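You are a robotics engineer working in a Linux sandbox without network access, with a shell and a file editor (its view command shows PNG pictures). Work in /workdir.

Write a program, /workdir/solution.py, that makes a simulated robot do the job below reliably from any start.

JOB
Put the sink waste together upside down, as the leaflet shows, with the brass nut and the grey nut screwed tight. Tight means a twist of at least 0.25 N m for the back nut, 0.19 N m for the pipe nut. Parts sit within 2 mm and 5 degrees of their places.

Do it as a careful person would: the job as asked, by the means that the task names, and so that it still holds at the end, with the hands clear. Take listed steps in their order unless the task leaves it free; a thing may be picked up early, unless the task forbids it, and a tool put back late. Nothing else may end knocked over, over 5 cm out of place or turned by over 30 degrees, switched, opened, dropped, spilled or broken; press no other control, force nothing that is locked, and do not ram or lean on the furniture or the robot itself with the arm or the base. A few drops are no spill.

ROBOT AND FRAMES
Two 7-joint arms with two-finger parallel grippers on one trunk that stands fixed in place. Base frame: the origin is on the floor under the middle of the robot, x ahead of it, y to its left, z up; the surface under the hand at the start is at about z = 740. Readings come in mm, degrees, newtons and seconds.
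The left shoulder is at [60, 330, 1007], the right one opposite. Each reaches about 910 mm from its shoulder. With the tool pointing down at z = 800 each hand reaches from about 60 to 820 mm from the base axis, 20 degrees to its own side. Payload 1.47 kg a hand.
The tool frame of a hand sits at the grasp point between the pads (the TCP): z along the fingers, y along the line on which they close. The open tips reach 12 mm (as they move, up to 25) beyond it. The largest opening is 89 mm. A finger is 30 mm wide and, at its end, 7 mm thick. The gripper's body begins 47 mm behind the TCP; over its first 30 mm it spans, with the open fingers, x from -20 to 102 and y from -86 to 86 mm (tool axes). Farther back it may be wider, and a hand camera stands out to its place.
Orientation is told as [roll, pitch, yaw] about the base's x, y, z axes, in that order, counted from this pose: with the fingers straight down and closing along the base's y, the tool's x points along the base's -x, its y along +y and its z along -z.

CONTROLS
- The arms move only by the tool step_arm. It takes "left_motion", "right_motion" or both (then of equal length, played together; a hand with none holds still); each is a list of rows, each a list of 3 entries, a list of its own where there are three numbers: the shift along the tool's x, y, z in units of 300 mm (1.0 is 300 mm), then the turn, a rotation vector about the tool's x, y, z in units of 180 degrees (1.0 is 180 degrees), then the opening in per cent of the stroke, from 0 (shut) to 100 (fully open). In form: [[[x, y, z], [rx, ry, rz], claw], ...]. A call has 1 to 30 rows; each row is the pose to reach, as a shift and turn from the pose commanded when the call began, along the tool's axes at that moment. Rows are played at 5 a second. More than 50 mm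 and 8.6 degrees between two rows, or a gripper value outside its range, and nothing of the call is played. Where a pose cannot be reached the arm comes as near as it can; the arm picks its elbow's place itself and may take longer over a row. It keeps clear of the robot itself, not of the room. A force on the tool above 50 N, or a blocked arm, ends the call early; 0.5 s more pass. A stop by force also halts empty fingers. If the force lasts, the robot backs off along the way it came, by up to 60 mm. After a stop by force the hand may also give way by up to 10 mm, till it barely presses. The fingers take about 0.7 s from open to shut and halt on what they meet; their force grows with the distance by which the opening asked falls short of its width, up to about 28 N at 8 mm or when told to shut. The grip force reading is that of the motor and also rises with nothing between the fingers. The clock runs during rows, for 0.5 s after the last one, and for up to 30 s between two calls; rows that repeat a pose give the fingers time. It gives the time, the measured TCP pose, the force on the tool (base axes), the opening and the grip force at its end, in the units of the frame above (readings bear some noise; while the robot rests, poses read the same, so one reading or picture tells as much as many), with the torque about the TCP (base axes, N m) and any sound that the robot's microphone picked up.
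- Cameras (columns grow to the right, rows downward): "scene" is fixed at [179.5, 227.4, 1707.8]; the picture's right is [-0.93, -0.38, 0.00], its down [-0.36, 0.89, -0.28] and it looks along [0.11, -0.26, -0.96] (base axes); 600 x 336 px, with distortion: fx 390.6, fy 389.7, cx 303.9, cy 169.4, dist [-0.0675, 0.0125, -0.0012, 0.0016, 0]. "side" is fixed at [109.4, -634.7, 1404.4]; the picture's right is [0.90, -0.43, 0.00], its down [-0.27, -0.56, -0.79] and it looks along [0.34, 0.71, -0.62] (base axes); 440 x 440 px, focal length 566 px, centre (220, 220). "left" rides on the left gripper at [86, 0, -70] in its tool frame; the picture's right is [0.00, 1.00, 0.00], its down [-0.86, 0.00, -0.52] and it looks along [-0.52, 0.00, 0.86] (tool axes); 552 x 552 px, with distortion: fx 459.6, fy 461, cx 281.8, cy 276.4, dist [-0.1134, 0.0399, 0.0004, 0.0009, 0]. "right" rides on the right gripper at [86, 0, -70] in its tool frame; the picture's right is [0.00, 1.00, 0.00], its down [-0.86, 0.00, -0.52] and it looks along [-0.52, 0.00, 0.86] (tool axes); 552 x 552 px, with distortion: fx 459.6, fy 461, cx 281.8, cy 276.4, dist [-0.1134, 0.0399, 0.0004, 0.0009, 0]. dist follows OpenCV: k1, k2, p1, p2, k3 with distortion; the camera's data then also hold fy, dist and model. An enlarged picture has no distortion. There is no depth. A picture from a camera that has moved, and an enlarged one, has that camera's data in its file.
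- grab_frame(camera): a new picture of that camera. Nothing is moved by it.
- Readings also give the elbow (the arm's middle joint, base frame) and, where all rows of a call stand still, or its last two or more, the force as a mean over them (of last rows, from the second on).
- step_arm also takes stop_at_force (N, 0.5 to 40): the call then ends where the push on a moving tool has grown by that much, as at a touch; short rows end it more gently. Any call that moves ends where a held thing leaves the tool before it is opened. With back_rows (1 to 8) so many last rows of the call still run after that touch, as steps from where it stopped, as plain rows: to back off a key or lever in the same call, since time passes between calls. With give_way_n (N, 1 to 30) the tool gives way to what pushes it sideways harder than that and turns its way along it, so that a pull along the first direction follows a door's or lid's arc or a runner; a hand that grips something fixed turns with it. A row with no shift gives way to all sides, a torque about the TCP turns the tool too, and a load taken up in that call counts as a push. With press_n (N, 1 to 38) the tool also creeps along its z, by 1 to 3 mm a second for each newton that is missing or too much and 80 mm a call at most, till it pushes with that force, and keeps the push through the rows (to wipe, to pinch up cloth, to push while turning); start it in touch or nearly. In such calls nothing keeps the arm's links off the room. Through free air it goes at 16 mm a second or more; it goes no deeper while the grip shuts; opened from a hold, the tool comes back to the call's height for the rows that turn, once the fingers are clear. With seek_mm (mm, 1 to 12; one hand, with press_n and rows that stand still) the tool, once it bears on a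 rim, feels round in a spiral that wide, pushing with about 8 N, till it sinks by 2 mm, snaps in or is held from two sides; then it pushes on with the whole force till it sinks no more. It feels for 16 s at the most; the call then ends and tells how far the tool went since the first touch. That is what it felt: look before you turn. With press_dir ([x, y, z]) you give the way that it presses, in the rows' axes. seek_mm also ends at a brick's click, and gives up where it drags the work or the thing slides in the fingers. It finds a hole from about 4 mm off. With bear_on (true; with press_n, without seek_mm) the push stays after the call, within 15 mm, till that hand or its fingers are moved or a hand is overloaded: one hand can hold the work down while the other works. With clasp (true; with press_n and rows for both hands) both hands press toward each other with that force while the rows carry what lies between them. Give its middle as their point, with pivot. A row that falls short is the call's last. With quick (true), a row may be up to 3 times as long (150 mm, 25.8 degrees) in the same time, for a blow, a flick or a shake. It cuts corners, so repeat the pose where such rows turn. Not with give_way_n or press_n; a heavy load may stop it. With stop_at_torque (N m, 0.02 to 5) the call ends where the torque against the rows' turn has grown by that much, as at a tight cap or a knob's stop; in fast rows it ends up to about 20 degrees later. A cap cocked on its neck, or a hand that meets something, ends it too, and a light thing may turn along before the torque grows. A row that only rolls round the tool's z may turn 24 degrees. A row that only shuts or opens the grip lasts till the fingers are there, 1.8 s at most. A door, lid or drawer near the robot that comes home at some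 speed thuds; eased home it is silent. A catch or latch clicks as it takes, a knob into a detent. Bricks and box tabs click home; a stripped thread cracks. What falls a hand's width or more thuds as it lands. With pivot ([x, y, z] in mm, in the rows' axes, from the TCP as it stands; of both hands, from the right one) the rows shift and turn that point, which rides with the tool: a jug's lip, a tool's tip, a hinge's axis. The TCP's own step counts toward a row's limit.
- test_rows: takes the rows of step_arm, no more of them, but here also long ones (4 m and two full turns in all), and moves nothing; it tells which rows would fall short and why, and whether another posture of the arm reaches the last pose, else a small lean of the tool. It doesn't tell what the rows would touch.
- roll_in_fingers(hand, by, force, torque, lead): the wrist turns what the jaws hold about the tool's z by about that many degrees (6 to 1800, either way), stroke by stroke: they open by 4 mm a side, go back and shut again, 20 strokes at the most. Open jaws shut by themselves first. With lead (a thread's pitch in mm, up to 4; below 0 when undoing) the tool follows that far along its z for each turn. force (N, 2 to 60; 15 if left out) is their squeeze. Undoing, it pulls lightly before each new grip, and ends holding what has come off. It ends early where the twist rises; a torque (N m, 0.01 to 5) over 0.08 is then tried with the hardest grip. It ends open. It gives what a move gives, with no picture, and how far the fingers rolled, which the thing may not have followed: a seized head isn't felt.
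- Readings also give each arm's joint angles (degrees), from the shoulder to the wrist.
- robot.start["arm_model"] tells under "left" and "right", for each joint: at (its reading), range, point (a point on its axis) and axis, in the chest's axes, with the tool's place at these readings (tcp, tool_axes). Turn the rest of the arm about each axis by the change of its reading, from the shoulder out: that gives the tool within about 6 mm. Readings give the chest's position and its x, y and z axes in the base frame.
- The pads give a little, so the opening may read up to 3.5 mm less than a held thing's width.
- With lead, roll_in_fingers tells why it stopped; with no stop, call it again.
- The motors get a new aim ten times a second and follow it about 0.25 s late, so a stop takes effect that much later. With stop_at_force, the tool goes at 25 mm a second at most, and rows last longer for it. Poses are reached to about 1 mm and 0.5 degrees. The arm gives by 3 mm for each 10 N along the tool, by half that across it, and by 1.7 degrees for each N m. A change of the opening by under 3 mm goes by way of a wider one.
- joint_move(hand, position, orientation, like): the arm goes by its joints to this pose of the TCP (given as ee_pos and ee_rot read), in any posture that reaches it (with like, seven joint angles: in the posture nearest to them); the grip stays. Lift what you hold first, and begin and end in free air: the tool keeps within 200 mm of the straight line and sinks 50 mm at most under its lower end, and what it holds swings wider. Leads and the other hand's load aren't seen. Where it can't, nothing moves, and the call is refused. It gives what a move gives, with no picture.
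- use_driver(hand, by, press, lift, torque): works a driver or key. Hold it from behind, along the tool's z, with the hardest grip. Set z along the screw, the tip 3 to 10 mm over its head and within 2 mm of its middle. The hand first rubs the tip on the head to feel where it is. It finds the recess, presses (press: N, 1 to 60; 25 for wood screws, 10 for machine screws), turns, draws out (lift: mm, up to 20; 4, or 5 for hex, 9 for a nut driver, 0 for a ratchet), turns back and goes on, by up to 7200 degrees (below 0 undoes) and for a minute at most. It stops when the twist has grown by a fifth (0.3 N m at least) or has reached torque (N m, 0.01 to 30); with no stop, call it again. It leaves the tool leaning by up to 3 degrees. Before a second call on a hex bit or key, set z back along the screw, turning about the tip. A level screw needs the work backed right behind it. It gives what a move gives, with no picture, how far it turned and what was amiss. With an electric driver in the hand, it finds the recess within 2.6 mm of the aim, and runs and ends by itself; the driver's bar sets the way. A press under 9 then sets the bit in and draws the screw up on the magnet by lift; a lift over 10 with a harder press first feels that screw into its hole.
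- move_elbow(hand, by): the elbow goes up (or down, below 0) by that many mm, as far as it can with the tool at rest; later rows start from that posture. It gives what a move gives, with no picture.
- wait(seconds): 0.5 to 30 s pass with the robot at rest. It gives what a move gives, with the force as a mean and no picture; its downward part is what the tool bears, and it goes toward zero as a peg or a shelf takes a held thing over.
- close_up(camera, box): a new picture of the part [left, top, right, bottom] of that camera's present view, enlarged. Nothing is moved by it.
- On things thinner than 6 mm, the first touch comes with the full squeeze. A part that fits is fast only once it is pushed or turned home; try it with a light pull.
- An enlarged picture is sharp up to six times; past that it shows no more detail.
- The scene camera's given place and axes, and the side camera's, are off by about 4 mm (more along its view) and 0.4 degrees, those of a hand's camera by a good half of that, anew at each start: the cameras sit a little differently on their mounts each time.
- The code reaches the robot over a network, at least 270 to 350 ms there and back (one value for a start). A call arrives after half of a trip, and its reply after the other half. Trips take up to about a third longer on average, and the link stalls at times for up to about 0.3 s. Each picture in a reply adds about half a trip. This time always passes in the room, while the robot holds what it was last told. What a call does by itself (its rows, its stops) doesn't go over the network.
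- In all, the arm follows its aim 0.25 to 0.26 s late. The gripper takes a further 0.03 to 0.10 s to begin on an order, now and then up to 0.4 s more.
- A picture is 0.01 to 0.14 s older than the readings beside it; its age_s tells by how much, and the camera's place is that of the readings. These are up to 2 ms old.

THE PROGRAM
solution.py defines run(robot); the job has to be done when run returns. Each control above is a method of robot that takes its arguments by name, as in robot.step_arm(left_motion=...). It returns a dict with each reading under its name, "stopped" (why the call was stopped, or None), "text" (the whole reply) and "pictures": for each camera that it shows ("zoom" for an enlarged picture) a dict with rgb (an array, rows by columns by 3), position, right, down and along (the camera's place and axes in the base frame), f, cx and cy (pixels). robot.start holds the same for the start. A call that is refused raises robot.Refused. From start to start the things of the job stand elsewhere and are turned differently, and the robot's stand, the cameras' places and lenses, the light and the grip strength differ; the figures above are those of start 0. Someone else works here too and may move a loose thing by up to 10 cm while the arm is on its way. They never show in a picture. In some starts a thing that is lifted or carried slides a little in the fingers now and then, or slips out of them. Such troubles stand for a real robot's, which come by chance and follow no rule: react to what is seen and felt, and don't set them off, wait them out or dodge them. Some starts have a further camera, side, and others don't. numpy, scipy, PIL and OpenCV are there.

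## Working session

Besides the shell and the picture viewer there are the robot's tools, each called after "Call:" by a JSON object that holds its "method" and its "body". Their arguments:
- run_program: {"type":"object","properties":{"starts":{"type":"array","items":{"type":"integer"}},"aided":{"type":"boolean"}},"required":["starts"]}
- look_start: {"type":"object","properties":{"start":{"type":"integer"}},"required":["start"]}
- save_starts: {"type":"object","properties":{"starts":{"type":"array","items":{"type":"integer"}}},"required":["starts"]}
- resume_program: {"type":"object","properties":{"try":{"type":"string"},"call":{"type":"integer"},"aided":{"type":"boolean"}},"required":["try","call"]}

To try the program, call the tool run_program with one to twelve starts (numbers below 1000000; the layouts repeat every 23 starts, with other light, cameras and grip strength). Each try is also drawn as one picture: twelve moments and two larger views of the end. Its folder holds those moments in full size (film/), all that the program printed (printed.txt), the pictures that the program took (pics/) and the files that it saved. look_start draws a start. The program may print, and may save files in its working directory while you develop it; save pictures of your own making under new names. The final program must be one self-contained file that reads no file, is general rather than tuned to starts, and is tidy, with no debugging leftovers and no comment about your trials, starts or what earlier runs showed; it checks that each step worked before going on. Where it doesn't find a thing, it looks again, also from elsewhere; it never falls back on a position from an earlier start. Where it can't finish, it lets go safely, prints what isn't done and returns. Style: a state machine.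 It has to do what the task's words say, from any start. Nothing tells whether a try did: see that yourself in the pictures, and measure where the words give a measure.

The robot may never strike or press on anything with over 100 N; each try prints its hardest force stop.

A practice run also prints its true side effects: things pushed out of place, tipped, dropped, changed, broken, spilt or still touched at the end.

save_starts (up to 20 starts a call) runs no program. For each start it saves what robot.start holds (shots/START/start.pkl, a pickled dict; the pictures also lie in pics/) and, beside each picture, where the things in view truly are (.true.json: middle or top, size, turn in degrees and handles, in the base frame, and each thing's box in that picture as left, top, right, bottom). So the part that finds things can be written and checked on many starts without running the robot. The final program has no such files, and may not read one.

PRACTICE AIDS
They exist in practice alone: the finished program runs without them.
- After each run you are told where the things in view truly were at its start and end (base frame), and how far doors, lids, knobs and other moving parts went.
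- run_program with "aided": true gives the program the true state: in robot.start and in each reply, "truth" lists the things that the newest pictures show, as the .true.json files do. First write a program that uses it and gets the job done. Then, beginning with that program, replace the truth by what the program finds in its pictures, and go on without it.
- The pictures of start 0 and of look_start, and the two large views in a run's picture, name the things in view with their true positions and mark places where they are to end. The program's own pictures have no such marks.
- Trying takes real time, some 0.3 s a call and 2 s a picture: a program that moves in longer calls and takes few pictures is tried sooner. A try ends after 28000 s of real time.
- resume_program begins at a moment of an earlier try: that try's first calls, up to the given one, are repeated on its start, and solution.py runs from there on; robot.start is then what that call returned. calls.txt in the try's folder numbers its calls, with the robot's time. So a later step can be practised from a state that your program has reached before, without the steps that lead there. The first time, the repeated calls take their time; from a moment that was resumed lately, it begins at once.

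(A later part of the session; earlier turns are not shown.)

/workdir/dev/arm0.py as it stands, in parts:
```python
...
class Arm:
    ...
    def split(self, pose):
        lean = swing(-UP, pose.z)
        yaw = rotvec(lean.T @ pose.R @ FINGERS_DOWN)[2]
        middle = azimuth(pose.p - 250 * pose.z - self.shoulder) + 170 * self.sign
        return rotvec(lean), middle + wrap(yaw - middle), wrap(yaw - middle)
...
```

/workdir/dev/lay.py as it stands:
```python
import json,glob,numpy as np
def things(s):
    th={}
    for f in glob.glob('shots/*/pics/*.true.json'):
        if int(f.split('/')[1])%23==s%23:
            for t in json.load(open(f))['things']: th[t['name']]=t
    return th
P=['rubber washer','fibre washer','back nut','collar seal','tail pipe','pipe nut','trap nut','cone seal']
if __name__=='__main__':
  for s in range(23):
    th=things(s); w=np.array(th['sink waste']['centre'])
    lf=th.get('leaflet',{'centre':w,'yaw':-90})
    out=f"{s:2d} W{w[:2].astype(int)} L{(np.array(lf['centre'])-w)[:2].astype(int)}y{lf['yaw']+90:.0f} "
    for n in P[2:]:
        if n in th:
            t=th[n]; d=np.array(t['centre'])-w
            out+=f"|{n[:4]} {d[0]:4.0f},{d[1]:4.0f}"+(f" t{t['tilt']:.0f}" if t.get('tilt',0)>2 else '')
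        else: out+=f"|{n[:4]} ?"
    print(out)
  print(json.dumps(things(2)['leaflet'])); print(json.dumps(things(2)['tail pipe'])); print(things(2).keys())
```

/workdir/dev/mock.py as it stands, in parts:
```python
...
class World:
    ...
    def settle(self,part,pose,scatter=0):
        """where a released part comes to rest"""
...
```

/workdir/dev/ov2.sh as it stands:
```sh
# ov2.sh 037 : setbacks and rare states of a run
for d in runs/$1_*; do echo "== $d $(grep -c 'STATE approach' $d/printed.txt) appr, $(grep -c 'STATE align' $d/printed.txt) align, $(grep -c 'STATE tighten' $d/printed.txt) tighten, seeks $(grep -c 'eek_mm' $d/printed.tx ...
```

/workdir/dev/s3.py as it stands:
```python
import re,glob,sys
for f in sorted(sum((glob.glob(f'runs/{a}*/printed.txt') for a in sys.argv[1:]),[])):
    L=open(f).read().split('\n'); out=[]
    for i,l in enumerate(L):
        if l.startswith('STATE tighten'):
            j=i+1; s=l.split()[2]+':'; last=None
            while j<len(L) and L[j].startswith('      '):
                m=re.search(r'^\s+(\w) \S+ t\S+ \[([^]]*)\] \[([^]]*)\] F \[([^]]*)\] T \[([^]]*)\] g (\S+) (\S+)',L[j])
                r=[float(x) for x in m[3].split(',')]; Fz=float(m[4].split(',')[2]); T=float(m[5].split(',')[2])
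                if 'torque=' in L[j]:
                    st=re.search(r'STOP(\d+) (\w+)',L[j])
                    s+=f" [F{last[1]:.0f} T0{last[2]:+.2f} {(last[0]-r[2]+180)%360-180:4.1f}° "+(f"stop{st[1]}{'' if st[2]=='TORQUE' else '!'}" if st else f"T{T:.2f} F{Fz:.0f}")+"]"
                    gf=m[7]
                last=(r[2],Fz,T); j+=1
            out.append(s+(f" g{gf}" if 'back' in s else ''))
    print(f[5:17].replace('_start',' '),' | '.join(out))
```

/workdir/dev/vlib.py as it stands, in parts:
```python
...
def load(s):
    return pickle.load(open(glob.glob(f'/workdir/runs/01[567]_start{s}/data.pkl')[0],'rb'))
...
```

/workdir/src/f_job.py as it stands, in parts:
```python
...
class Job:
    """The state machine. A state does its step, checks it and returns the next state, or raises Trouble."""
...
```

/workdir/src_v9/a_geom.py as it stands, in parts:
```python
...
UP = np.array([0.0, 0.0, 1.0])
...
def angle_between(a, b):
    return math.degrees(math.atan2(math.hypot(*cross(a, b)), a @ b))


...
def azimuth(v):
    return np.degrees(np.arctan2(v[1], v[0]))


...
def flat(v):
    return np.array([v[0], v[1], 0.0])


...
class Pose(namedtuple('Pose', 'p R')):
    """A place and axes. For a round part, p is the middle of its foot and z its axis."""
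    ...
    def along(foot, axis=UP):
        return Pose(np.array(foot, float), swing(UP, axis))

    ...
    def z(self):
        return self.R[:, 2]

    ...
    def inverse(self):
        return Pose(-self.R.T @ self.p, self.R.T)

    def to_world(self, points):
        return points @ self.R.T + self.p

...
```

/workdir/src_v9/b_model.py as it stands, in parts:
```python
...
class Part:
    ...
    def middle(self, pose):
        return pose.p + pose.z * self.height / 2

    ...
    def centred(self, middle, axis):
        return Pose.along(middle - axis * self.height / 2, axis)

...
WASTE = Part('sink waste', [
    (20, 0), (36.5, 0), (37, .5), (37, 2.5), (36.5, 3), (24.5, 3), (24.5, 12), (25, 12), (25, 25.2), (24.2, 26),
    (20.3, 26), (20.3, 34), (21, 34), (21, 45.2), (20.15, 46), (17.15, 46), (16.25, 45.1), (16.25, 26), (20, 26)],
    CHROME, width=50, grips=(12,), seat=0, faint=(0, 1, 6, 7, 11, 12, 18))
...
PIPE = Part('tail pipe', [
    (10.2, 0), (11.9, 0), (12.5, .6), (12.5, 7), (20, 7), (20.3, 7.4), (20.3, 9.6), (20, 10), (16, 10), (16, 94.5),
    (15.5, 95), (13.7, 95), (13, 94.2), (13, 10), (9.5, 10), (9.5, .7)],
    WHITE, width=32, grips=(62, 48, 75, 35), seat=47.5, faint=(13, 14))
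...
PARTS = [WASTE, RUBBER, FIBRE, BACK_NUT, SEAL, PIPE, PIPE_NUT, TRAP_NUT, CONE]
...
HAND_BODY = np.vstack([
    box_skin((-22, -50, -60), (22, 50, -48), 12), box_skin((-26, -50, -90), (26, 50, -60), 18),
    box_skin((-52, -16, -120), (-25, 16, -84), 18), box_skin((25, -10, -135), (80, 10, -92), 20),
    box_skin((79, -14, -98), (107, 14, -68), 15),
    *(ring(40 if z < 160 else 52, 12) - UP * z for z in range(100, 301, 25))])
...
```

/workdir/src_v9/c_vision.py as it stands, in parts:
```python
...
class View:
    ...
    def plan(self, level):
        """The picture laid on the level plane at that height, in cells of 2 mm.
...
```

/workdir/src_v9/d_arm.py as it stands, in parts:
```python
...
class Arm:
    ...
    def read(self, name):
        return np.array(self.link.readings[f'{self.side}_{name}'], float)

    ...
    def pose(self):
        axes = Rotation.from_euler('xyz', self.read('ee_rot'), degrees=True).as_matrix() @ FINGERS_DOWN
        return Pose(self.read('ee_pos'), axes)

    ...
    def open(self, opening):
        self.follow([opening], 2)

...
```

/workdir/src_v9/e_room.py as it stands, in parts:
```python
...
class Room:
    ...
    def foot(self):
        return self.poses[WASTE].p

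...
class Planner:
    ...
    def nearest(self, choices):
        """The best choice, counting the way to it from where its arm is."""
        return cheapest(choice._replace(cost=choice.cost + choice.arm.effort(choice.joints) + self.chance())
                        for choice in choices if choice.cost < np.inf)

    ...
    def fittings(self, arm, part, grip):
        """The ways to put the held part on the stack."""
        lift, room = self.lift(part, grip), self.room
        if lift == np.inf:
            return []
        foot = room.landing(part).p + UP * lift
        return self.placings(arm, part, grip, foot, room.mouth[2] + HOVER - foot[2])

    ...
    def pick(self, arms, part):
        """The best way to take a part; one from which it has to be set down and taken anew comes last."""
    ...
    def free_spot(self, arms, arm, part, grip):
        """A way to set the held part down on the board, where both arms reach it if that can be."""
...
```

```bash
cd /workdir && sh dev/ov2.sh 038; python dev/s3.py 038; grep -n "STATE\|STOP[0-9]* [^T]\|Setback" runs/038_start167/printed.txt | cut -c1-200 | head -90
```

```text
== runs/038_start164 11 appr, 9 align, 2 tighten, seeks 0       1 STATE find_part       1 STATE set_down 
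== runs/038_start165 11 appr, 11 align, 2 tighten, seeks 0       2 STATE find_part 
Setback: moving the fibre washer: stopped in row 4 (right hand): the held thing left the tool
Setback: moving the trap nut: stopped in row 12 (left hand): the held thing left the tool
== runs/038_start166 9 appr, 8 align, 2 tighten, seeks 2 
== runs/038_start167 11 appr, 10 align, 2 tighten, seeks 1       1 STATE find_part       1 STATE set_down 
      1 the right wrist leant on something, up to 58 N
      2 the right wrist leant on something, up to 6 N
      1 the right wrist leant on something, up to 7 N
== runs/038_start168 14 appr, 10 align, 2 tighten, seeks 1       2 STATE find_part 
Setback: moving the back nut: stopped in row 4 (right hand): the held thing left the tool
Setback: moving the cone seal: stopped in row 9 (left hand): the held thing left the tool
== runs/038_start169 10 appr, 8 align, 2 tighten, seeks 0 
== runs/038_start170 10 appr, 9 align, 2 tighten, seeks 1       2 STATE find_part 
Setback: moving the rubber washer: stopped in row 14 (left hand): the held thing left the tool
== runs/038_start171 9 appr, 9 align, 2 tighten, seeks 2 
Setback: the cone seal sticks on its way down
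== runs/038_start172 8 appr, 8 align, 2 tighten, seeks 1 
== runs/038_start173 14 appr, 9 align, 2 tighten, seeks 1       2 STATE find_part       1 STATE make_room 
Setback: moving the rubber washer: stopped in row 16 (left hand): the held thing left the tool
Setback: the fingers did not close on the fibre washer
Setback: there is no way to take the collar seal
== runs/038_start174 9 appr, 9 align, 2 tighten, seeks 0       1 STATE find_part 
Setback: moving the back nut: stopped in row 7 (right hand): the held thing left the tool
== runs/038_start175 10 appr, 9 align, 2 tighten, seeks 0       1 STATE find_part       1 STATE shake_down 
Setback: moving the cone seal: stopped in row 13 (left hand): the held thing left the tool
038 164 back: [F37 T0+0.17  5.0° stop3] [F37 T0-0.02  3.1° stop3] g27.8 | pipe: [F36 T0+0.02 14.3° stop7] [F34 T0+0.14  0.1° stop2]
038 165 back: [F39 T0-0.02  4.9° stop3] [F36 T0-0.03  0.4° stop2] g23.5 | pipe: [F34 T0+0.06 18.0° stop9] [F35 T0-0.04  0.4° stop2]
038 166 back: [F38 T0-0.01  3.7° stop3] [F38 T0+0.00  0.5° stop2] g19.7 | pipe: [F34 T0+0.06 25.1° stop11] [F36 T0-0.12  0.2° stop2]
038 167 back: [F37 T0+0.05 29.4° T0.42 F40] [F38 T0-0.05  0.5° stop2] g27.0 | pipe: [F35 T0-0.06  8.8° stop5] [F34 T0-0.06  0.3° stop2]
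038 168 back: [F35 T0-0.21 29.2° T0.47 F37] [F37 T0-0.02  0.3° stop2] g27.2 | pipe: [F35 T0-0.13 12.5° stop7] [F35 T0+0.10  0.8° stop2]
038 169 back: [F37 T0+0.00 29.5° T0.45 F36] [F36 T0-0.07  2.1° stop3] g27.9 | pipe: [F34 T0-0.03 10.5° stop6] [F34 T0+0.14  1.0° stop2]
038 170 back: [F37 T0-0.03  6.0° stop4] [F38 T0+0.03  0.4° stop2] g27.6 | pipe: [F36 T0+0.05 15.4° stop7] [F35 T0+0.06 -0.2° stop2]
038 171 back: [F37 T0+0.01 28.9° T0.50 F37] [F36 T0+0.13  1.8° stop3] g27.8 | pipe: [F36 T0+0.15 16.7° stop7] [F35 T0+0.00  0.6° stop2]
038 172 back: [F38 T0+0.00  2.7° stop3] [F38 T0+0.00  0.4° stop2] g21.1 | pipe: [F34 T0+0.01 18.8° stop9] [F33 T0-0.09  0.3° stop2]
038 173 back: [F38 T0-0.04 11.7° stop6] [F37 T0+0.04  0.3° stop2] g26.7 | pipe: [F36 T0+0.03 10.9° stop6] [F33 T0+0.02  1.2° stop2]
038 174 back: [F37 T0+0.03  6.8° stop4] [F39 T0+0.13  5.6° stop4] g28.1 | pipe: [F36 T0-0.02 12.3° stop7] [F36 T0-0.07  0.1° stop2]
038 175 back: [F37 T0-0.01 13.8° stop7] [F36 T0+0.10  0.5° stop2] g27.6 | pipe: [F34 T0-0.06 12.9° stop6] [F35 T0-0.06 -0.1° stop2]
1:STATE clear_view None t0.0 cpu0
3:STATE find_waste None t3.3 cpu0
6:STATE calibrate None t6.2 cpu1
24:STATE calibrate None t31.2 cpu3
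41:STATE find_leaflet None t57.1 cpu4
44:STATE survey None t65.1 cpu5
59:STATE approach rubber washer t97.3 cpu18
64:STATE grasp rubber washer t107.7 cpu19
68:STATE align rubber washer t113.8 cpu19
73:STATE insert rubber washer t119.3 cpu19
77:STATE check rubber washer t128.1 cpu19
80:STATE approach fibre washer t131.2 cpu20
87:STATE grasp fibre washer t148.7 cpu21
91:STATE align fibre washer t154.3 cpu21
95:STATE insert fibre washer t158.5 cpu21
99:STATE check fibre washer t167.2 cpu21
102:STATE approach back nut t169.9 cpu22
106:STATE grasp back nut t178.7 cpu23
110:STATE align back nut t184.7 cpu23
114:STATE insert back nut t188.4 cpu23
119:STATE check back nut t197.6 cpu23
122:STATE reach_nut back nut t200.5 cpu23
131:STATE screw back nut t218.1 cpu24
148:STATE tighten back nut t303.5 cpu24
158:STATE check back nut t322.6 cpu24
160:STATE check_nut back nut t325.5 cpu24
162:STATE approach collar seal t325.5 cpu24
166:STATE grasp collar seal t334.1 cpu25
170:STATE align collar seal t339.9 cpu25
174:STATE insert collar seal t343.2 cpu25
180:      r step_1 t355.7 [380.9, 42.2, 820.1] [-0.3, 0.0, -44.8] F [-1.58, -1.23, 6.11] T [0.02, -0.01, -0.01] g 40.2 27.0 q [52, 16, -3, 122, 1, 41, -87] STOP1 it sank and bears again, or is held fr
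183:STATE check collar seal t358.6 cpu25
186:STATE approach tail pipe t361.6 cpu25
192:STATE approach tail pipe t373.1 cpu26
195:STATE grasp tail pipe t375.3 cpu26
199:STATE align tail pipe t382.7 cpu26
200:STATE set_down tail pipe t382.7 cpu26
205:      r step_6 t395.7 [450.3, -66.7, 819.4] [42.3, 88.3, -23.7] F [-0.4, -0.3, -1.2] T [-0.05, 0.02, 0.02] g 31.4 26.2 q [-31, 55, 38, 111, 48, 74, -146] STOP6 the arm was blocked (hand on somethi
207:STATE find_part tail pipe t397.3 cpu26
212:STATE approach tail pipe t403.8 cpu30
215:STATE grasp tail pipe t413.4 cpu32
219:STATE align tail pipe t420.4 cpu32
224:STATE insert tail pipe t423.9 cpu32
229:STATE check tail pipe t431.5 cpu32
232:STATE approach pipe nut t434.6 cpu32
236:STATE grasp pipe nut t445.9 cpu35
240:STATE align pipe nut t452.2 cpu35
244:STATE insert pipe nut t457.0 cpu35
249:STATE check pipe nut t469.9 cpu35
252:STATE reach_nut pipe nut t473.4 cpu35
261:STATE screw pipe nut t490.7 cpu36
302:STATE tighten pipe nut t622.7 cpu36
316:STATE check pipe nut t647.0 cpu36
318:STATE check_nut pipe nut t651.2 cpu36
320:STATE approach trap nut t651.2 cpu36
326:STATE grasp trap nut t664.7 cpu37
330:STATE align trap nut t670.8 cpu37
334:STATE insert trap nut t676.3 cpu38
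339:STATE check trap nut t689.0 cpu38
342:STATE approach trap nut t692.1 cpu38
346:STATE grasp trap nut t698.8 cpu39
350:STATE align trap nut t704.7 cpu39
354:STATE insert trap nut t708.8 cpu39
359:STATE check trap nut t721.8 cpu39
362:STATE approach cone seal t724.9 cpu39
369:STATE grasp cone seal t741.7 cpu40
373:STATE align cone seal t747.6 cpu40
377:STATE insert cone seal t753.6 cpu41
381:STATE check cone seal t764.1 cpu41
384:STATE finish cone seal t767.4 cpu41
```

View /workdir/runs/038_start167/film.png

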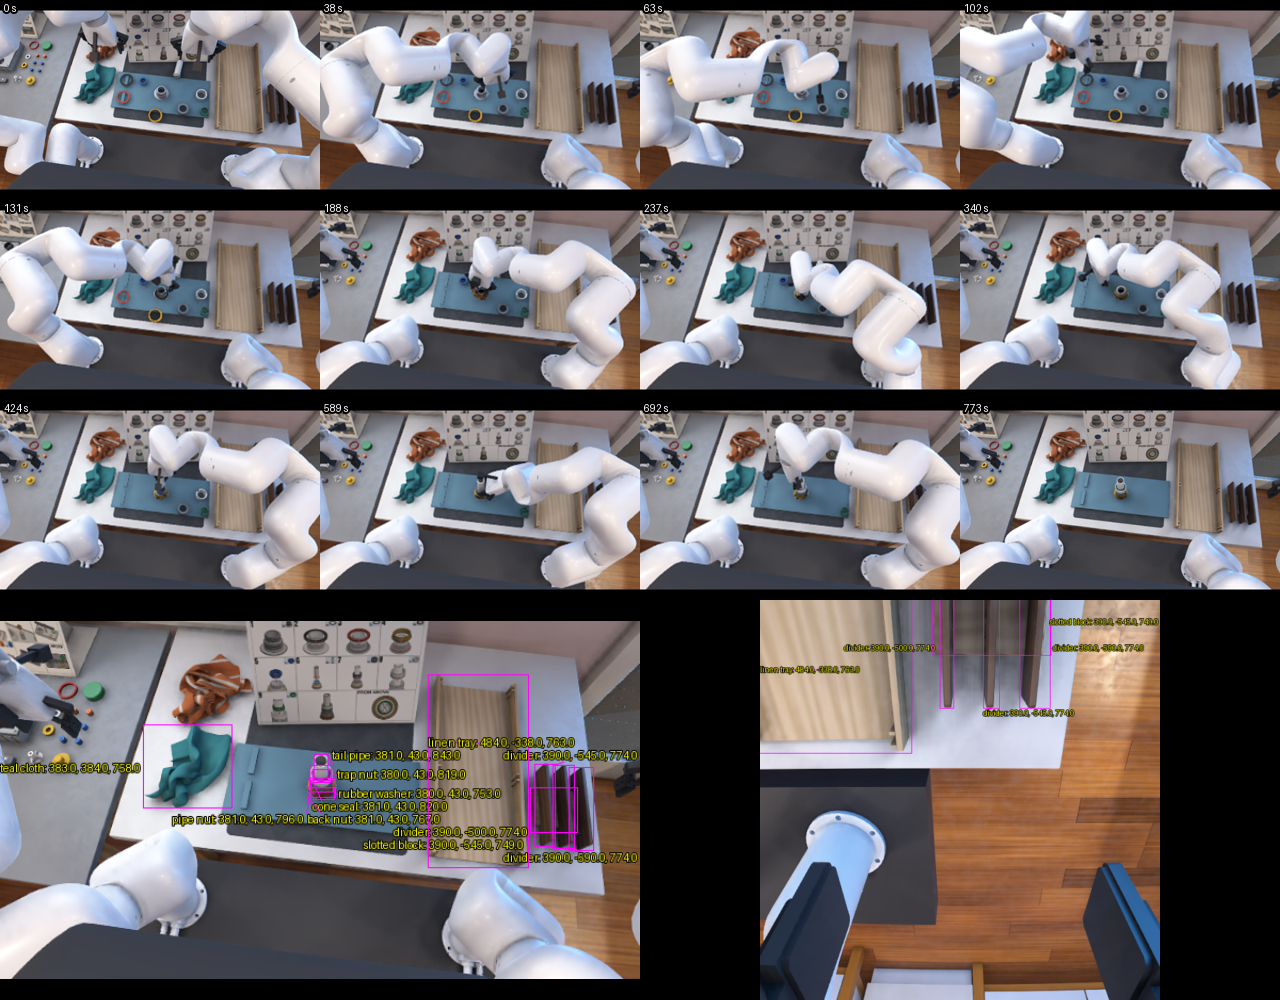

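```bash
cd /workdir && sed -n 186,216p runs/038_start167/printed.txt | cut -c1-420; echo; for f in runs/03[4-8]_*/printed.txt; do grep -A7 "STATE set_down tail" $f | grep "step_" | tail -2 | head -1| cut -c1-200 | sed "s#^#$f #"; done
```

```text
STATE approach tail pipe t361.6 cpu25
      r step_4 t364.3 [370.7, 49.2, 920.0] [-0.1, 0.1, -30.0] F [0.09, 0.07, 0.37] T [-0.01, 0.03, 0.01] g 88.9 0.0 q [51, 6, 0, 116, 0, 56, -99]   
      r joint0 t368.1 [512.0, -29.0, 920.8] [0.0, -2.3, 173.7] F [-2.0, -0.3, 0.0] T [0.0, 0.02, -0.02] g 88.9 0.1 q [33, 17, 0, 101, 1, 62, 38]   
      r step_5 t370.3 [511.1, -28.5, 870.8] [0.0, -2.3, 173.8] F [0.8, 0.1, -0.4] T [-0.01, 0.0, 0.01] g 47.8 0.1 q [33, 20, 0, 105, 1, 55, 38]   
      r step_3 t373.1 [511.6, -28.7, 826.8] [0.0, -2.3, 173.8] F [-0.4, -0.2, -0.1] T [-0.01, 0.0, 0.03] g 47.8 0.0 q [33, 24, 0, 107, 1, 49, 38]   _force=10.00
    SEE v45 tail pipe 0.85 [524.1 -30.7 759.8] tilt 93.2 
STATE approach tail pipe t373.1 cpu26
      r step_3 t375.3 [533.0, -30.7, 831.2] [0.1, 11.9, 173.8] F [0.0, 0.1, 0.2] T [0.01, 0.03, 0.01] g 47.8 0.0 q [39, 21, -5, 115, -10, 34, 48]   
    SEE v46 tail pipe 0.83 [524.1 -30.5 759.8] tilt 93.2 
STATE grasp tail pipe t375.3 cpu26
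      r step_4 t377.6 [533.0, -33.1, 815.7] [-0.1, 11.6, 173.4] F [0.9, -1.0, -0.3] T [0.01, 0.03, 0.0] g 47.8 0.0 q [38, 23, -5, 116, -10, 32, 49]   
      r step_11 t380.6 [533.6, -30.8, 772.7] [-0.1, 11.6, 173.4] F [0.0, -0.5, -0.2] T [0.03, 0.02, 0.04] g 47.8 0.1 q [39, 28, -5, 116, -10, 27, 50]   _force=6.00
      r step_3 t382.7 [533.8, -30.8, 772.9] [-0.1, 11.7, 173.5] F [0.28, -0.15, -0.03] T [-0.03, 0.02, -0.03] g 31.4 26.7 q [39, 28, -5, 116, -10, 26, 50]   
STATE align tail pipe t382.7 cpu26
STATE set_down tail pipe t382.7 cpu26
      r step_30 t389.7 [446.9, -68.5, 840.2] [7.3, 88.9, -59.0] F [-0.2, 0.0, -0.2] T [0.02, 0.0, -0.02] g 31.4 26.4 q [-32, 51, 40, 113, 50, 75, -145]   
      r step_1 t390.7 [446.8, -68.5, 840.1] [1.1, 88.9, -65.1] F [0.1, -0.22, -0.51] T [0.04, 0.0, -0.01] g 31.4 26.8 q [-32, 51, 39, 113, 50, 75, -145]   
      r step_2 t392.2 [446.0, -68.9, 829.3] [1.5, 88.9, -64.8] F [-0.4, -0.2, 0.3] T [0.02, 0.01, 0.0] g 31.4 26.2 q [-31, 53, 39, 113, 49, 75, -145]   _force=10.00
      r step_3 t393.6 [447.4, -69.0, 820.0] [-5.0, 88.9, -71.3] F [-0.2, 0.3, -0.7] T [0.07, 0.01, 0.04] g 31.4 26.4 q [-31, 54, 38, 112, 49, 75, -146]  ['the right wrist leant on something, up to 6 N'] 
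      r step_6 t395.7 [450.3, -66.7, 819.4] [42.3, 88.3, -23.7] F [-0.4, -0.3, -1.2] T [-0.05, 0.02, 0.02] g 31.4 26.2 q [-31, 55, 38, 111, 48, 74, -146] STOP6 the arm was blocked (hand on something outside) ['the right wrist leant on something, up to 58 N', 'hardest press of base, trunk or arm so far: 57 N'] _force=5.00
      r step_3 t397.3 [450.0, -66.9, 819.5] [45.7, 88.2, -20.3] F [-0.02, -0.01, 0.09] T [-0.02, -0.03, -0.01] g 47.4 0.1 q [-31, 55, 38, 111, 48, 75, -146]  ['the right wrist leant on something, up to 7 N', 'hardest press of base, trunk or arm so far: 57 N'] 
STATE find_part tail pipe t397.3 cpu26
      r step_7 t399.6 [451.5, -68.4, 945.7] [41.9, 88.3, -24.1] F [0.12, 0.09, 0.51] T [-0.01, 0.01, 0.0] g 47.4 0.1 q [-38, 37, 47, 117, 55, 81, -138]  ['the right wrist leant on something, up to 6 N', 'hardest press of base, trunk or arm so far: 57 N'] 
      r joint0 t401.8 [471.4, -100.0, 965.1] [0.2, 31.2, -59.9] F [-0.1, -0.4, -0.1] T [-0.03, 0.0, 0.01] g 47.4 0.0 q [13, 5, 2, 113, 31, 72, -117]  ['hardest press of base, trunk or arm so far: 57 N'] 
      r step_4 t403.8 [471.5, -99.9, 965.2] [0.2, 31.2, -59.9] F [0.17, -0.22, -0.11] T [-0.03, -0.01, 0.0] g 88.8 0.1 q [13, 5, 2, 113, 31, 72, -117]  ['hardest press of base, trunk or arm so far: 57 N'] 
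    SEE v48 tail pipe 0.87 [451.8 -66.6 795.8] tilt 0.1 
STATE approach tail pipe t403.8 cpu30
      r step_10 t413.4 [451.9, -65.8, 887.6] [0.0, -0.1, -30.1] F [0.2, -0.21, -0.1] T [-0.04, -0.01, -0.01] g 47.7 0.0 q [24, 6, 9, 123, -1, 50, -114]  ['hardest press of base, trunk or arm so far: 57 N'] 
    SEE v49 tail pipe 0.81 [451.3 -66.6 796.2] tilt 0.2 
STATE grasp tail pipe t413.4 cpu32
      r step_4 t415.6 [452.1, -67.0, 873.4] [-0.1, -0.1, -30.1] F [-0.3, 0.0, 1.1] T [0.03, 0.01, 0.02] g 47.7 0.1 q [24, 7, 9, 124, -1, 48, -114]  ['hardest press of base, trunk or arm so far: 57 N'] 

runs/036_start140/printed.txt       r step_2 t619.2 [449.5, 61.2, 825.8] [31.8, 47.2, 175.4] F [-0.08, 0.12, 0.07] T [-0.02, -0.01, 0.0] g 0.0 22.6 q [76, 41, -16, 95, -43, 71, 105]   
runs/036_start141/printed.txt       r step_3 t809.6 [519.3, -0.2, 834.6] [0.3, 0.2, -29.9] F [-0.09, -0.19, -0.11] T [0.02, -0.01, 0.01] g 47.4 0.1 q [28, 26, 8, 104, -4, 49, -111]   
runs/036_start144/printed.txt       r step_2 t586.0 [484.7, -45.5, 832.7] [-40.7, 3.1, -125.5] F [0.2, 0.21, 0.12] T [0.02, -0.02, 0.01] g 0.3 20.7 q [1, 35, 21, 98, 23, 71, -46]   
runs/036_start150/printed.txt       r step_3 t861.5 [348.4, -61.3, 838.0] [0.0, 14.7, 105.3] F [0.19, -0.06, 0.06] T [-0.03, -0.02, 0.02] g 47.6 0.0 q [64, 3, -15, 135, -14, 50, 133]   
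runs/038_start167/printed.txt       r step_6 t395.7 [450.3, -66.7, 819.4] [42.3, 88.3, -23.7] F [-0.4, -0.3, -1.2] T [-0.05, 0.02, 0.02] g 31.4 26.2 q [-31, 55, 38, 111, 48, 74, -146] STOP6 the arm was blocked (hand on something o
```

```bash
cd /workdir && ls dev; python - <<'E'
import pickle,glob,numpy as np,json
np.set_printoptions(precision=1,suppress=True)
print(sorted(glob.glob('shots/*'))[:50])
s=pickle.load(open('shots/6/start.pkl','rb'))
for k,v in s['arm_model']['right'].items(): print(k,np.array(v))
for f in glob.glob('shots/6/pics/*scene*.true.json'):
    for t in json.load(open(f)): print(t)
E
```

```text
arm0.py
brief.sh
build.sh
col.pkl
col.py
collect.py
dbg.py
dump.py
e1.py
e2.py
e3.py
e4.py
e5.py
e6.py
e7.py
e8.py
ed.py
exp.py
exp_drop.py
explib.py
grid.py
k1.py
k2.py
k3.py
lay.py
lint.py
list.py
mock.py
mock0.log
model0.py
mont.py
mont2.py
mounts.pkl
nuts.py
ov.py
ov2.sh
p1.py
p2.py
p3.py
p4.py
p5.py
prof.py
push.py
q1.py
rect.py
s1.py
s2.py
s3.py
s4.py
short.sh
show.py
slide.py
solution_collect.py
stiff.py
stiff2.py
t0.py
t1.py
t10.py
t2.py
t3.py
t3r.py
t4.py
t5.py
t6.py
t7.py
t8.py
t9.py
vis0.py
vl.py
vlib.py
['shots/0', 'shots/1', 'shots/10', 'shots/11', 'shots/12', 'shots/13', 'shots/14', 'shots/15', 'shots/16', 'shots/17', 'shots/18', 'shots/19', 'shots/2', 'shots/20', 'shots/21', 'shots/22', 'shots/23', 'shots/24', 'shots/25', 'shots/26', 'shots/27', 'shots/28', 'shots/29', 'shots/3', 'shots/30', 'shots/31', 'shots/32', 'shots/33', 'shots/34', 'shots/35', 'shots/36', 'shots/37', 'shots/38', 'shots/39', 'shots/4', 'shots/5', 'shots/6', 'shots/7', 'shots/8', 'shots/9']
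at [  41.3   -7.5  -12.4  118.1   -1.7   69.2 -150.4]
range [[-175.  175.]
 [-116.  118.]
 [-175.  175.]
 [  -3.  181.]
 [-175.  175.]
 [ -95.  178.]
 [-175.  175.]]
point [[  60.  -330.     0. ]
 [  60.  -330.     0. ]
 [  31.3 -355.3  290.5]
 [  76.9 -330.2  297.2]
 [ 380.2 -160.2  248.1]
 [ 380.2 -160.2  248.1]
 [ 446.3 -122.6  151.1]]
axis [[ 0.   0.   1. ]
 [-0.7  0.8  0. ]
 [-0.1 -0.1  1. ]
 [-0.5  0.9  0. ]
 [ 0.8  0.5 -0.4]
 [-0.5  0.9 -0. ]
 [ 0.  -0.  -1. ]]
slides [False False False False False False False]
tcp [ 446.3 -122.6    1.3]
tool_axes [[-1. -0.  0.]
 [-0.  1. -0.]
 [ 0. -0. -1.]]
time_s
things
```

```bash
cd /workdir && cat dev/mock.py; python - <<'E'
import json,glob
for f in glob.glob('/workdir/shots/6/pics/*scene*.true.json'):
    for t in json.load(open(f))['things']: print(t)
E
grep -c "STATE set_down tail" runs/*/printed.txt | grep -v ":0"
```

```text
"""Kinematic mock: runs the real Job with ideal vision.  usage: mock.py [-v] [-t trouble] seeds..."""
import glob,pickle,time,sys,io,contextlib,traceback
sys.path.insert(0,'/workdir/dev')
exec(''.join(open(f).read() for f in sorted(glob.glob('/workdir/src/[a-f]_*.py'))))
np.set_printoptions(precision=1,suppress=True,linewidth=200)
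from lay import things
from multiprocessing import Pool
W=None
class World:
    class Refused(Exception): pass
    def __init__(self,seed,trouble):
        self.rng=np.random.default_rng(seed); self.trouble=trouble
        self.start=pickle.load(open(f'/workdir/shots/{seed%40}/start.pkl','rb')); T=things(seed)
        self.r=dict(self.start); self.P={}; w=np.array(T['sink waste']['centre'],float)
        for part in PARTS:
            t=T[part.name]; c=np.array(t['centre'],float); tilt=t.get('tilt',0)
            ax=turn(heading(self.rng.uniform(0,360))*93)@UP if tilt>80 else turn([0,tilt*np.sign(c[0]-w[0]),0])@UP
            for k in range(50):
                self.P[part]=part.centred(c,ax)
                if tilt<80: break
                if all(np.linalg.norm((part.points(self.P[part])-T[o.name]['centre'])[:,:2],axis=1).min()>o.radius+2 for o in PARTS if o is not part): break
                ax=turn(heading(self.rng.uniform(0,360))*93)@UP
        self.board=Block(Pose(np.r_[w[:2],748.],np.eye(3)),np.array([100.,240]))
        self.bars={p:self.P[p].p for p in (RUBBER,FIBRE)}
        lf=T.get('leaflet',{'centre':w+[272,0,100],'yaw':-90}); n=-heading(lf['yaw']+90); n=n*np.cos(np.radians(35))+UP*np.sin(np.radians(35))
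        self.leaflet=Pose.along(np.array(lf['centre'],float),n)
        link=Link(self); self.ch={s:Arm(link,s).chain for s in ('left','right')}
        self.hand={s:Arm(link,s).pose for s in self.ch}; self.q={s:np.array(self.r[s+'_joint angles']) for s in self.ch}
        self.gap={s:89. for s in self.ch}; self.held={s:None for s in self.ch}; self.stack=[WASTE]; self.turns={BACK_NUT:0,PIPE_NUT:0}
        self.t=0; self.warn=[]; self.events=[]; self.state=''; self.asked={s:89 for s in self.ch}
    def note(self,m):
        if m not in [w[1] for w in self.warn]: self.warn.append((self.state,m))
    def floor(self,pts):
        r=Room(); r.poses[WASTE]=self.P[WASTE]; r.board,r.bars=self.board,self.bars; return r.floor(pts)
    def ik(self,s,pose):
        ch,q=self.ch[s],self.q[s]
        for _ in range(6):
            tool,points,axes=ch.forward(q); miss=np.r_[pose.p-tool.p,200*np.radians(rotvec(pose.R@tool.R.T))]
            if np.abs(miss).max()<1: break
            J=np.c_[np.cross(axes,tool.p-points),200*axes].T
            q=np.clip(q+np.degrees(J.T@np.linalg.solve(J@J.T+50*np.eye(6),miss)),*ch.limits.T)
        if np.abs(miss).max()>25: self.note(f'{s} falls short')
        self.q[s]=q
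    def settle(self,part,pose,scatter=0):
        """where a released part comes to rest"""
        foot=self.P[WASTE].p
        if np.linalg.norm(flat(part.middle(pose)-foot))<4 and part is PARTS[len(self.stack)] and pose.z[2]>0.9 or (part in (RUBBER,FIBRE) and part is PARTS[len(self.stack)] and np.linalg.norm(flat(pose.p-foot))<4):
            self.P[part]=Pose.along(foot+UP*(THREADS[part].start if part in THREADS else part.seat)); self.stack.append(part)
            if part is CONE and 'wedge' in self.trouble and self.rng.random()<0.7: self.P[part]=Pose.along(self.P[part].p+UP*2,turn([4,0,0])@UP)
            return
        axis=pose.z
        if scatter:
            axis=turn(heading(self.rng.uniform(0,360))*93)@UP if part is PIPE else UP
            if 'flip' in self.trouble and part is not PIPE: axis=[-UP,-UP,heading(self.rng.uniform(0,360))][self.rng.integers(3 if part in (PIPE_NUT,TRAP_NUT) else 2)]
        elif abs(axis[2])>0.9: axis=UP*np.sign(axis[2])
        elif abs(axis[2])<0.2: axis=unit(flat(axis))
        else:
            a=angle_between(axis,UP); self.events.append(f'tipped {part.name} {a:.0f}')
            axis=unit(flat(axis)) if abs(a-90)<{PIPE_NUT:29,TRAP_NUT:18,PIPE:70}.get(part,12) else UP*np.sign(axis[2])
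        for k in range(200):
            new=part.centred(part.middle(pose)+flat(self.rng.normal(size=3))*(scatter+k*0.5),axis)
            pts=part.points(new); new=new.shifted(UP*(np.median(self.floor(pts))-part.lowest(new))); pts=part.points(new)
            if np.ptp(self.floor(pts))<1 and self.leaflet.to_local(pts)[:,2].min()>0 and pts[:,0].min()>190 and np.abs(pts[:,1]-foot[1]).max()<240 and all(o.distance(p,pts)>0.5 for o,p in self.P.items() if o is not part): break
        if not scatter and part.lowest(pose)-part.lowest(new)>8.5: self.note(f'{part.name} let go {part.lowest(pose)-part.lowest(new):.0f} high')
        if not scatter and k: self.note(f'{part.name} let go on something')
        self.P[part]=new
    def set(self,s,pose,opening,kw):
        old=self.hand[s]; h=self.held[s]; stop=None; self.asked[s]=opening
        if h and opening>h[0].width:
            self.held[s]=None
            if h[0] not in self.stack: self.settle(h[0],self.P[h[0]])
            h=None
        self.force=0; foot=self.P[WASTE].p; nut=h[0] if h and h[0] in self.stack and h[0] in THREADS else None; touch=old.p[2]
        if not h and PIPE_NUT in self.stack and self.gap[s]<45 and np.linalg.norm(flat(old.p-foot))<15:
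            pts=old.to_world(hand_skin(round(self.gap[s]))); touch=old.p[2]+PIPE_NUT.highest(self.P[PIPE_NUT])-pts[:,2].min()
            if pose.p[2]<touch:
                nut=PIPE_NUT
                if 'stop_at_force' in kw: stop='the force changed'
        if nut:
            spin=wrap(azimuth(pose.R[:,1])-azimuth(old.R[:,1])); self.force=max(touch-pose.p[2],0)/0.7
            th=THREADS[nut]; self.turns[nut]-=spin; z=max(th.start-th.lead*self.turns[nut]/360,nut.seat); dz=foot[2]+z-self.P[nut].p[2]
            pose=old.turned(UP*spin,foot).shifted(UP*(touch-old.p[2]+dz))
            self.P[nut]=Pose.along(foot+UP*z)
            if z<=nut.seat and 'stop_at_torque' in kw and abs(spin)>1: stop='the torque grew'
        elif h and h[0] in self.stack:
            if h[0] is TRAP_NUT and pose.p[2]>old.p[2] and CONE in self.stack: self.P[CONE]=Pose.along(self.P[WASTE].p+UP*CONE.seat)
        elif h:
            part=h[0]; new=pose@h[1]; foot=self.P[WASTE].p
            pts=part.points(new); ground=(self.floor(pts)-pts[:,2]).max()
            if np.linalg.norm(flat(new.p-foot))<4: ground=foot[2]+(THREADS[part].start if part in THREADS else part.seat)-new.p[2]
            if ground>0 and pose.p[2]<old.p[2] and 'stop_at_force' in kw: pose=pose.shifted(UP*ground); stop='the force changed'
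            elif ground>2.5: self.note(f'held {part.name} in the ground {ground:.0f}')
            self.P[part]=pose@h[1]
            if np.linalg.norm(flat(new.p-foot))>4:
                for o,p in self.P.items():
                    if o is not part and o.distance(p,part.points(self.P[part]))<-1.5: self.note(f'held {part.name} hits {o.name}')
            if 'drop' in self.trouble and part.lowest(self.P[part])>775 and self.rng.random()<(0.02 if 'flip' in self.trouble and part not in (RUBBER,FIBRE,PIPE) else 0.004) and len(self.events)<4:
                self.held[s]=h=None; self.settle(part,self.P[part],20); stop='the held thing left the tool'; self.events.append(f'drop {part.name} {self.P[part].z[2]:.0f}')
        self.hand[s]=pose
        if not h and opening<self.gap[s]:
            for part,p in self.P.items():
                loc=pose.to_local(part.points(p)); m=(np.abs(loc[:,0])<15)&(loc[:,2]<tip_reach(part.width)+1)&(loc[:,2]>-20)&(np.abs(loc[:,1])<self.gap[s]/2+0.5)
                if m.sum()>3 and np.ptp(loc[m,1])>max(opening,10) and (not h or np.ptp(loc[m,1])>wide): h=(part,pose.inverse()@p); wide=np.ptp(loc[m,1])
            if h: self.held[s]=h; self.gap[s]=h[0].width if abs(wide-h[0].width)<4 else wide
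        if not h: self.gap[s]=opening
        self.check(s,pose,h); return stop
    def check(self,s,pose,h):
        if pose.p[2]>1050 and pose.p[0]<400: return
        pts=pose.to_world(hand_skin(round(self.gap[s])))
        if (pts[:,2]-self.floor(pts)).min()<-1: self.note(f'{s} hand in the floor')
        if self.leaflet.to_local(pts[pts[:,2]<1005])[:,2].min(initial=9)<0: self.note(f'{s} hand in the leaflet')
        for o,p in self.P.items():
            if not(h and o is h[0]) and o.distance(p,pts)<-1: self.note(f'{s} hand hits {o.name}')
    def reply(self,stop=None):
        for s in self.ch:
            self.r.update({s+'_ee_pos':self.hand[s].p,s+'_ee_rot':Rotation.from_matrix(self.hand[s].R@FINGERS_DOWN).as_euler('xyz',degrees=True),s+'_finger_gap':self.gap[s],s+'_joint angles':self.q[s],s+'_contact_force':UP*getattr(self,'force',0),s+'_mean force':UP*getattr(self,'force',0),s+'_wrist_torque':UP*0})
        self.r.update(t=self.t,stopped=stop); return dict(self.r)
    def disturb(self,s):
        if 'move' in self.trouble and self.state=='approach' and self.hand[s].p[2]>880 and self.rng.random()<0.15 and len(self.events)<4 and not self.held[s]:
            part=PARTS[len(self.stack)] if self.rng.random()<0.7 else self.rng.choice(PARTS[len(self.stack):])
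            p=self.P[part]; p=p.shifted(heading(self.rng.uniform(0,360))*self.rng.uniform(30,100)); n=len(self.warn)
            self.settle(part,part.centred(part.middle(p),UP*np.sign(p.z[2]) if abs(p.z[2])>0.5 else unit(flat(p.z)))); del self.warn[n:]; self.events.append(f'move {part.name}')
    def step_arm(self,**kw):
        s='left' if 'left_motion' in kw else 'right'; rows=kw[s+'_motion']; base=getattr(self,'aim'+s,self.hand[s]); last=base; self.t+=0.9; k=3 if kw.get('quick') else 1
        assert 1<=len(rows)<=30
        poses=[base@Pose(np.array(r[0])*300,turn(np.array(r[1])*180)) for r in rows]
        for a,b in zip([base]+poses,poses):
            if np.linalg.norm(a.p-b.p)>50*k or np.linalg.norm(rotvec(a.R@b.R.T))>8.6*k: self.note('row too long'); raise self.Refused('row too long')
        self.disturb(s)
        for pose,r in zip(poses,rows):
            self.t+=max(0.2,np.linalg.norm(pose.p-last.p)/25*('stop_at_force' in kw)); last=pose
            stop=self.set(s,pose,r[2]*0.89,kw); self.ik(s,self.hand[s])
            if stop: break
        setattr(self,'aim'+s,self.hand[s] if stop or 'press_n' in kw else pose); return self.reply(stop)
    def joint_move(self,hand,position,orientation,like):
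        s=hand; target=Pose(np.array(position),Rotation.from_euler('xyz',orientation,degrees=True).as_matrix()@FINGERS_DOWN); self.t+=3; self.disturb(s); stop=None
        for q in np.linspace(self.q[s],like,10)[1:-1]: stop=stop or self.set(s,self.ch[s].forward(q)[0],self.asked[s],{})
        stop=self.set(s,target,self.asked[s],{}) or stop; self.q[s]=np.array(like); setattr(self,'aim'+s,target); return self.reply(stop)
def look(self,points=None,margin=12):
    W.t+=0.4; v=self.lens.moved(self.pose,self.gap); v.zoom=None if points is None else (np.mean(points,0),np.ptp(points,axis=0).max()/2+margin); return v
Arm.look=look
def visible(view,part):
    p=W.P[part]; others=[(o,q) for o,q in W.P.items() if o is not part and np.linalg.norm(q.p-p.p)<130]
    if view.zoom and np.linalg.norm(np.cross(part.middle(p)-view.zoom[0],unit(view.zoom[0]-view.eye)))>view.zoom[1]+5: return False
    return in_sight(view,part,p)>0.5 and in_sight(view,part,p,others)>0.04
def noisy(part,p):
    if part in (RUBBER,FIBRE) and p.z[2]<0: p=part.centred(part.middle(p),-p.z)
    return part.centred(part.middle(p)+W.rng.normal(size=3)*0.3,p.z)
def best_of(view,part,poses,others=(),freedom=5):
    p=noisy(part,W.P[part])
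    ok=visible(view,part) and any(np.linalg.norm(np.cross(part.middle(q)-part.middle(p),unit(q.p-view.eye)))<5 and np.linalg.norm(part.middle(q)-part.middle(p))<14 and angle_between(q.z,p.z)<30 for q in poses)
    return Sighting(p,0.8) if ok else Sighting(poses[0],0.1)
def refine(view,part,pose,others=(),rounds=3): return best_of(view,part,[pose])
def search(view,part,axes,ground,count,region=lambda p:True,possible=lambda p:True):
    p=noisy(part,W.P[part]); W.t+=0.5
    return [p] if visible(view,part) and min(angle_between(a,p.z) for a in axes)<15 and region(p.p) and possible(p) else []
def triangulate(a,b): return np.zeros((0,3))
def plane_through(p,e): return W.leaflet
def board_round(foot,views): return W.board
def solve_mount(s): return IDENTITY,s[0][1],0
LOG=[]
def wrapstate(name):
    f=getattr(Job,name)
    def g(self,*a,**k):
        W.state=name; LOG.append(name)
        if W.t>3000: raise KeyboardInterrupt
        if VERBOSE: print(f'  STATE {name} {self.part and self.part.name} t{W.t:.0f}',self.arm and (self.arm.side,self.arm.pose.p))
        return f(self,*a,**k)
    setattr(Job,name,g)
for n in 'find_waste calibrate find_leaflet survey find_part approach grasp align insert check set_down find_stack reach_nut screw tighten shake_down make_room check_top check_nut finish recover give_up turn_over'.split():
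    if hasattr(Job,n): wrapstate(n)
def one(a):
    global W
    seed,trouble=a; W=World(seed,trouble); LOG.clear(); out=io.StringIO(); t0=time.time()
    with contextlib.redirect_stdout(out):
        try: run(W)
        except KeyboardInterrupt: print('ENDLESS')
        except Exception: print(traceback.format_exc())
    ok=len(W.stack)==9 and all(abs(W.P[p].p[2]-748-p.seat)<1 for p in PARTS)
    lines=[l for l in out.getvalue().split('\n') if l and 'put together' not in l]
    return f"== {seed} L{seed%23} {'ok' if ok else 'FAIL'} t{W.t:.0f} cpu{time.time()-t0:.0f} approaches {LOG.count('approach')} setdowns {LOG.count('set_down')} {W.events or ''} {W.warn or ''}\n"+''.join('     '+l+'\n' for l in (lines if VERBOSE else lines[:14]))
args=sys.argv[1:]; VERBOSE='-v' in args; trouble=args[args.index('-t')+1] if '-t' in args else ''
seeds=sum([list(range(int(a.split(':')[0]),int(a.split(':')[1]))) if ':' in a else [int(a)] for a in args if a[0].isdigit()],[])
if __name__=='__main__':
    for o in Pool(2).imap(one,[(s,trouble) for s in seeds]): print(o,end='',flush=True)
{'name': 'rubber washer', 'centre': [430.0, 225.0, 758.0], 'size': [68.0, 68.0, 5.0], 'yaw': -90.0, 'tilt': 0, 'foot_top_z': [756.0, 761.0], 'box': [198, 163, 222, 187]}
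{'name': 'fibre washer', 'centre': [335.0, 225.0, 758.0], 'size': [68.0, 68.0, 4.0], 'yaw': -90.0, 'tilt': 0, 'foot_top_z': [756.0, 760.0], 'box': [209, 194, 234, 218]}
{'name': 'collar seal', 'centre': [433.0, 140.0, 755.0], 'size': [41.0, 41.0, 15.0], 'yaw': -100.0, 'tilt': 0, 'foot_top_z': [748.0, 763.0], 'box': [231, 155, 246, 169]}
{'name': 'tail pipe', 'centre': [524.0, -30.0, 758.0], 'size': [41.0, 41.0, 95.0], 'yaw': 98.0, 'tilt': 93, 'foot_top_z': [732.0, 784.0], 'box': [272, 96, 293, 128]}
{'name': 'trap nut', 'centre': [393.0, -157.0, 758.0], 'size': [54.0, 54.0, 20.0], 'yaw': -175.0, 'tilt': 0, 'foot_top_z': [748.0, 768.0], 'box': [330, 125, 349, 145]}
{'name': 'cone seal', 'centre': [310.0, -177.0, 755.0], 'size': [42.0, 42.0, 14.0], 'yaw': -38.0, 'tilt': 0, 'foot_top_z': [748.0, 762.0], 'box': [350, 150, 366, 166]}
{'name': 'back nut', 'centre': [262.0, 55.0, 753.0], 'size': [68.0, 68.0, 15.0], 'yaw': -46.0, 'tilt': 9, 'foot_top_z': [738.0, 768.0], 'box': [277, 194, 302, 218]}
{'name': 'pipe nut', 'centre': [305.0, -73.0, 761.0], 'size': [54.0, 54.0, 26.0], 'yaw': -112.0, 'tilt': 0, 'foot_top_z': [748.0, 774.0], 'box': [316, 162, 335, 183]}
{'name': 'sink waste', 'centre': [380.0, 40.0, 771.0], 'size': [74.0, 74.0, 46.0], 'yaw': -90.0, 'tilt': 0, 'foot_top_z': [748.0, 794.0], 'box': [265, 154, 292, 179]}
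{'name': 'parts board', 'centre': [380.0, 40.0, 748.0], 'size': [480.0, 200.0, 16.0], 'yaw': -90.0, 'tilt': 0, 'foot_top_z': [740.0, 756.0], 'box': [188, 106, 369, 233]}
{'name': 'leaflet', 'centre': [665.0, 40.0, 873.0], 'size': [420.0, 193.0, 265.0], 'yaw': -82.0, 'tilt': 0, 'foot_top_z': [740.0, 1005.0], 'box': [134, -9, 308, 144]}
{'name': 'linen tray', 'centre': [480.0, -340.0, 763.0], 'size': [216.0, 496.0, 46.0], 'yaw': -90.0, 'tilt': 0, 'foot_top_z': [740.0, 786.0], 'box': [338, 40, 458, 175]}
{'name': 'teal cloth', 'centre': [383.0, 384.0, 758.0], 'corners': [[296.0, 370.0, 747.0], [490.0, 298.0, 741.0], [457.0, 459.0, 741.0], [297.0, 477.0, 770.0]], 'top_z': 800.0, 'box': [136, 165, 191, 255]}
{'name': 'orange towel', 'centre': [624.0, 396.0, 760.0], 'corners': [[518.0, 427.0, 747.0], [645.0, 271.0, 744.0], [759.0, 386.0, 755.0], [640.0, 477.0, 760.0]], 'top_z': 798.0, 'box': [113, 98, 173, 141]}
{'name': 'divider', 'centre': [390.0, -500.0, 774.0], 'size': [198.0, 8.0, 56.0], 'yaw': 0.0, 'tilt': 0, 'foot_top_z': [746.0, 802.0], 'box': [425, 58, 467, 123]}
runs/027_start89/printed.txt:1
runs/033_start99/printed.txt:2
runs/036_start140/printed.txt:1
runs/036_start141/printed.txt:1
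runs/036_start144/printed.txt:1
runs/036_start150/printed.txt:4
runs/038_start167/printed.txt:1
```

```bash
cd /workdir && cat dev/lay.py | head -30; cat > dev/p6.py <<'E'
"""lying pipe: plans for picking and setting down"""
import sys; a=sys.argv[1:]; sys.argv=sys.argv[:1]
__name__='x'; exec(open('/workdir/dev/mock.py').read())
def low_beyond(room,tool):
    pts=tool.to_world(HAND_BODY); m=np.abs(pts[:,1]-room.foot[1])>262
    return pts[m,2].min(initial=999)
def case(seed):
    global W
    W=World(seed,''); rng=W.rng
    for p in PARTS[1:5]: W.P[p]=Pose.along(W.P[WASTE].p+UP*p.seat); W.stack.append(p)
    if abs(W.P[PIPE].z[2])>0.5:
        c=PIPE.middle(W.P[PIPE]); f=rng.uniform(0,0.8); W.settle(PIPE,PIPE.centred(c+flat(W.P[WASTE].p-c)*f,UP),30); kind='fallen'
    else: kind='lying '
    job=Job(W); room=job.room; room.board,room.leaflet,room.bars=W.board,W.leaflet,W.bars; room.stack=list(W.stack); room.poses=dict(W.P)
    job.arms[0].aim=job.arms[0].home
    ch=job.plan.pick(job.arms,PIPE); pose=room.poses[PIPE]
    s=f'{seed:4d} L{seed%23:2d} {kind} foot {room.foot[:2]} at {(PIPE.middle(pose)-room.foot)[:2]} head {azimuth(pose.z):4.0f} cost {ch.cost:5.1f}'
    if ch.cost==np.inf: return s+' NOPICK'
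    grip=pose.inverse()@ch.tool; pitch=angle_between(grip.z,-UP)
    s+=f' {ch.arm.side[0]} pitch {pitch:3.0f} low {low_beyond(room,ch.tool):.0f}'
    del room.poses[PIPE]
    fit=job.plan.fittings(ch.arm,PIPE,grip)
    if fit: f=job.plan.nearest(fit); return s+f' direct {f.cost:.1f} low {low_beyond(room,f.tool):.0f}'
    try: f=job.plan.free_spot(job.arms,ch.arm,PIPE,grip)
    except Trouble: return s+' NOSPOT'
    return s+f' SETDOWN {f.cost:.1f} low {low_beyond(room,f.tool):.0f} tilt {angle_between((f.tool@grip.inverse()).z,UP):.0f} at {(f.tool.p-room.foot)[:2]} dir {f.tool.z}'
import multiprocessing as mp, __main__
lo,hi=map(int,a[0].split(':'))
seeds=[s for s in range(lo,hi) if len(a)<2 or s%23 in (2,6,7,10,22)]
import os
for k in range(2):
    if os.fork()==0:
        for s in seeds[k::2]: print(case(s),flush=True)
        os._exit(0)
os.wait(); os.wait()
E
export OMP_NUM_THREADS=1; nproc; time python dev/p6.py 0:460 lying > /tmp/p6a.txt; grep -c . /tmp/p6a.txt; grep -v direct /tmp/p6a.txt; awk '/direct/{print $NF}' /tmp/p6a.txt | sort -n | head -5
```

```text
import json,glob,numpy as np
def things(s):
    th={}
    for f in glob.glob('shots/*/pics/*.true.json'):
        if int(f.split('/')[1])%23==s%23:
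            for t in json.load(open(f))['things']: th[t['name']]=t
    return th
P=['rubber washer','fibre washer','back nut','collar seal','tail pipe','pipe nut','trap nut','cone seal']
if __name__=='__main__':
  for s in range(23):
    th=things(s); w=np.array(th['sink waste']['centre'])
    lf=th.get('leaflet',{'centre':w,'yaw':-90})
    out=f"{s:2d} W{w[:2].astype(int)} L{(np.array(lf['centre'])-w)[:2].astype(int)}y{lf['yaw']+90:.0f} "
    for n in P[2:]:
        if n in th:
            t=th[n]; d=np.array(t['centre'])-w
            out+=f"|{n[:4]} {d[0]:4.0f},{d[1]:4.0f}"+(f" t{t['tilt']:.0f}" if t.get('tilt',0)>2 else '')
        else: out+=f"|{n[:4]} ?"
    print(out)
  print(json.dumps(things(2)['leaflet'])); print(json.dumps(things(2)['tail pipe'])); print(things(2).keys())
1
100
871
884
884
884
885
real	1m6.242s
user	2m4.506s
sys	0m1.130s
```

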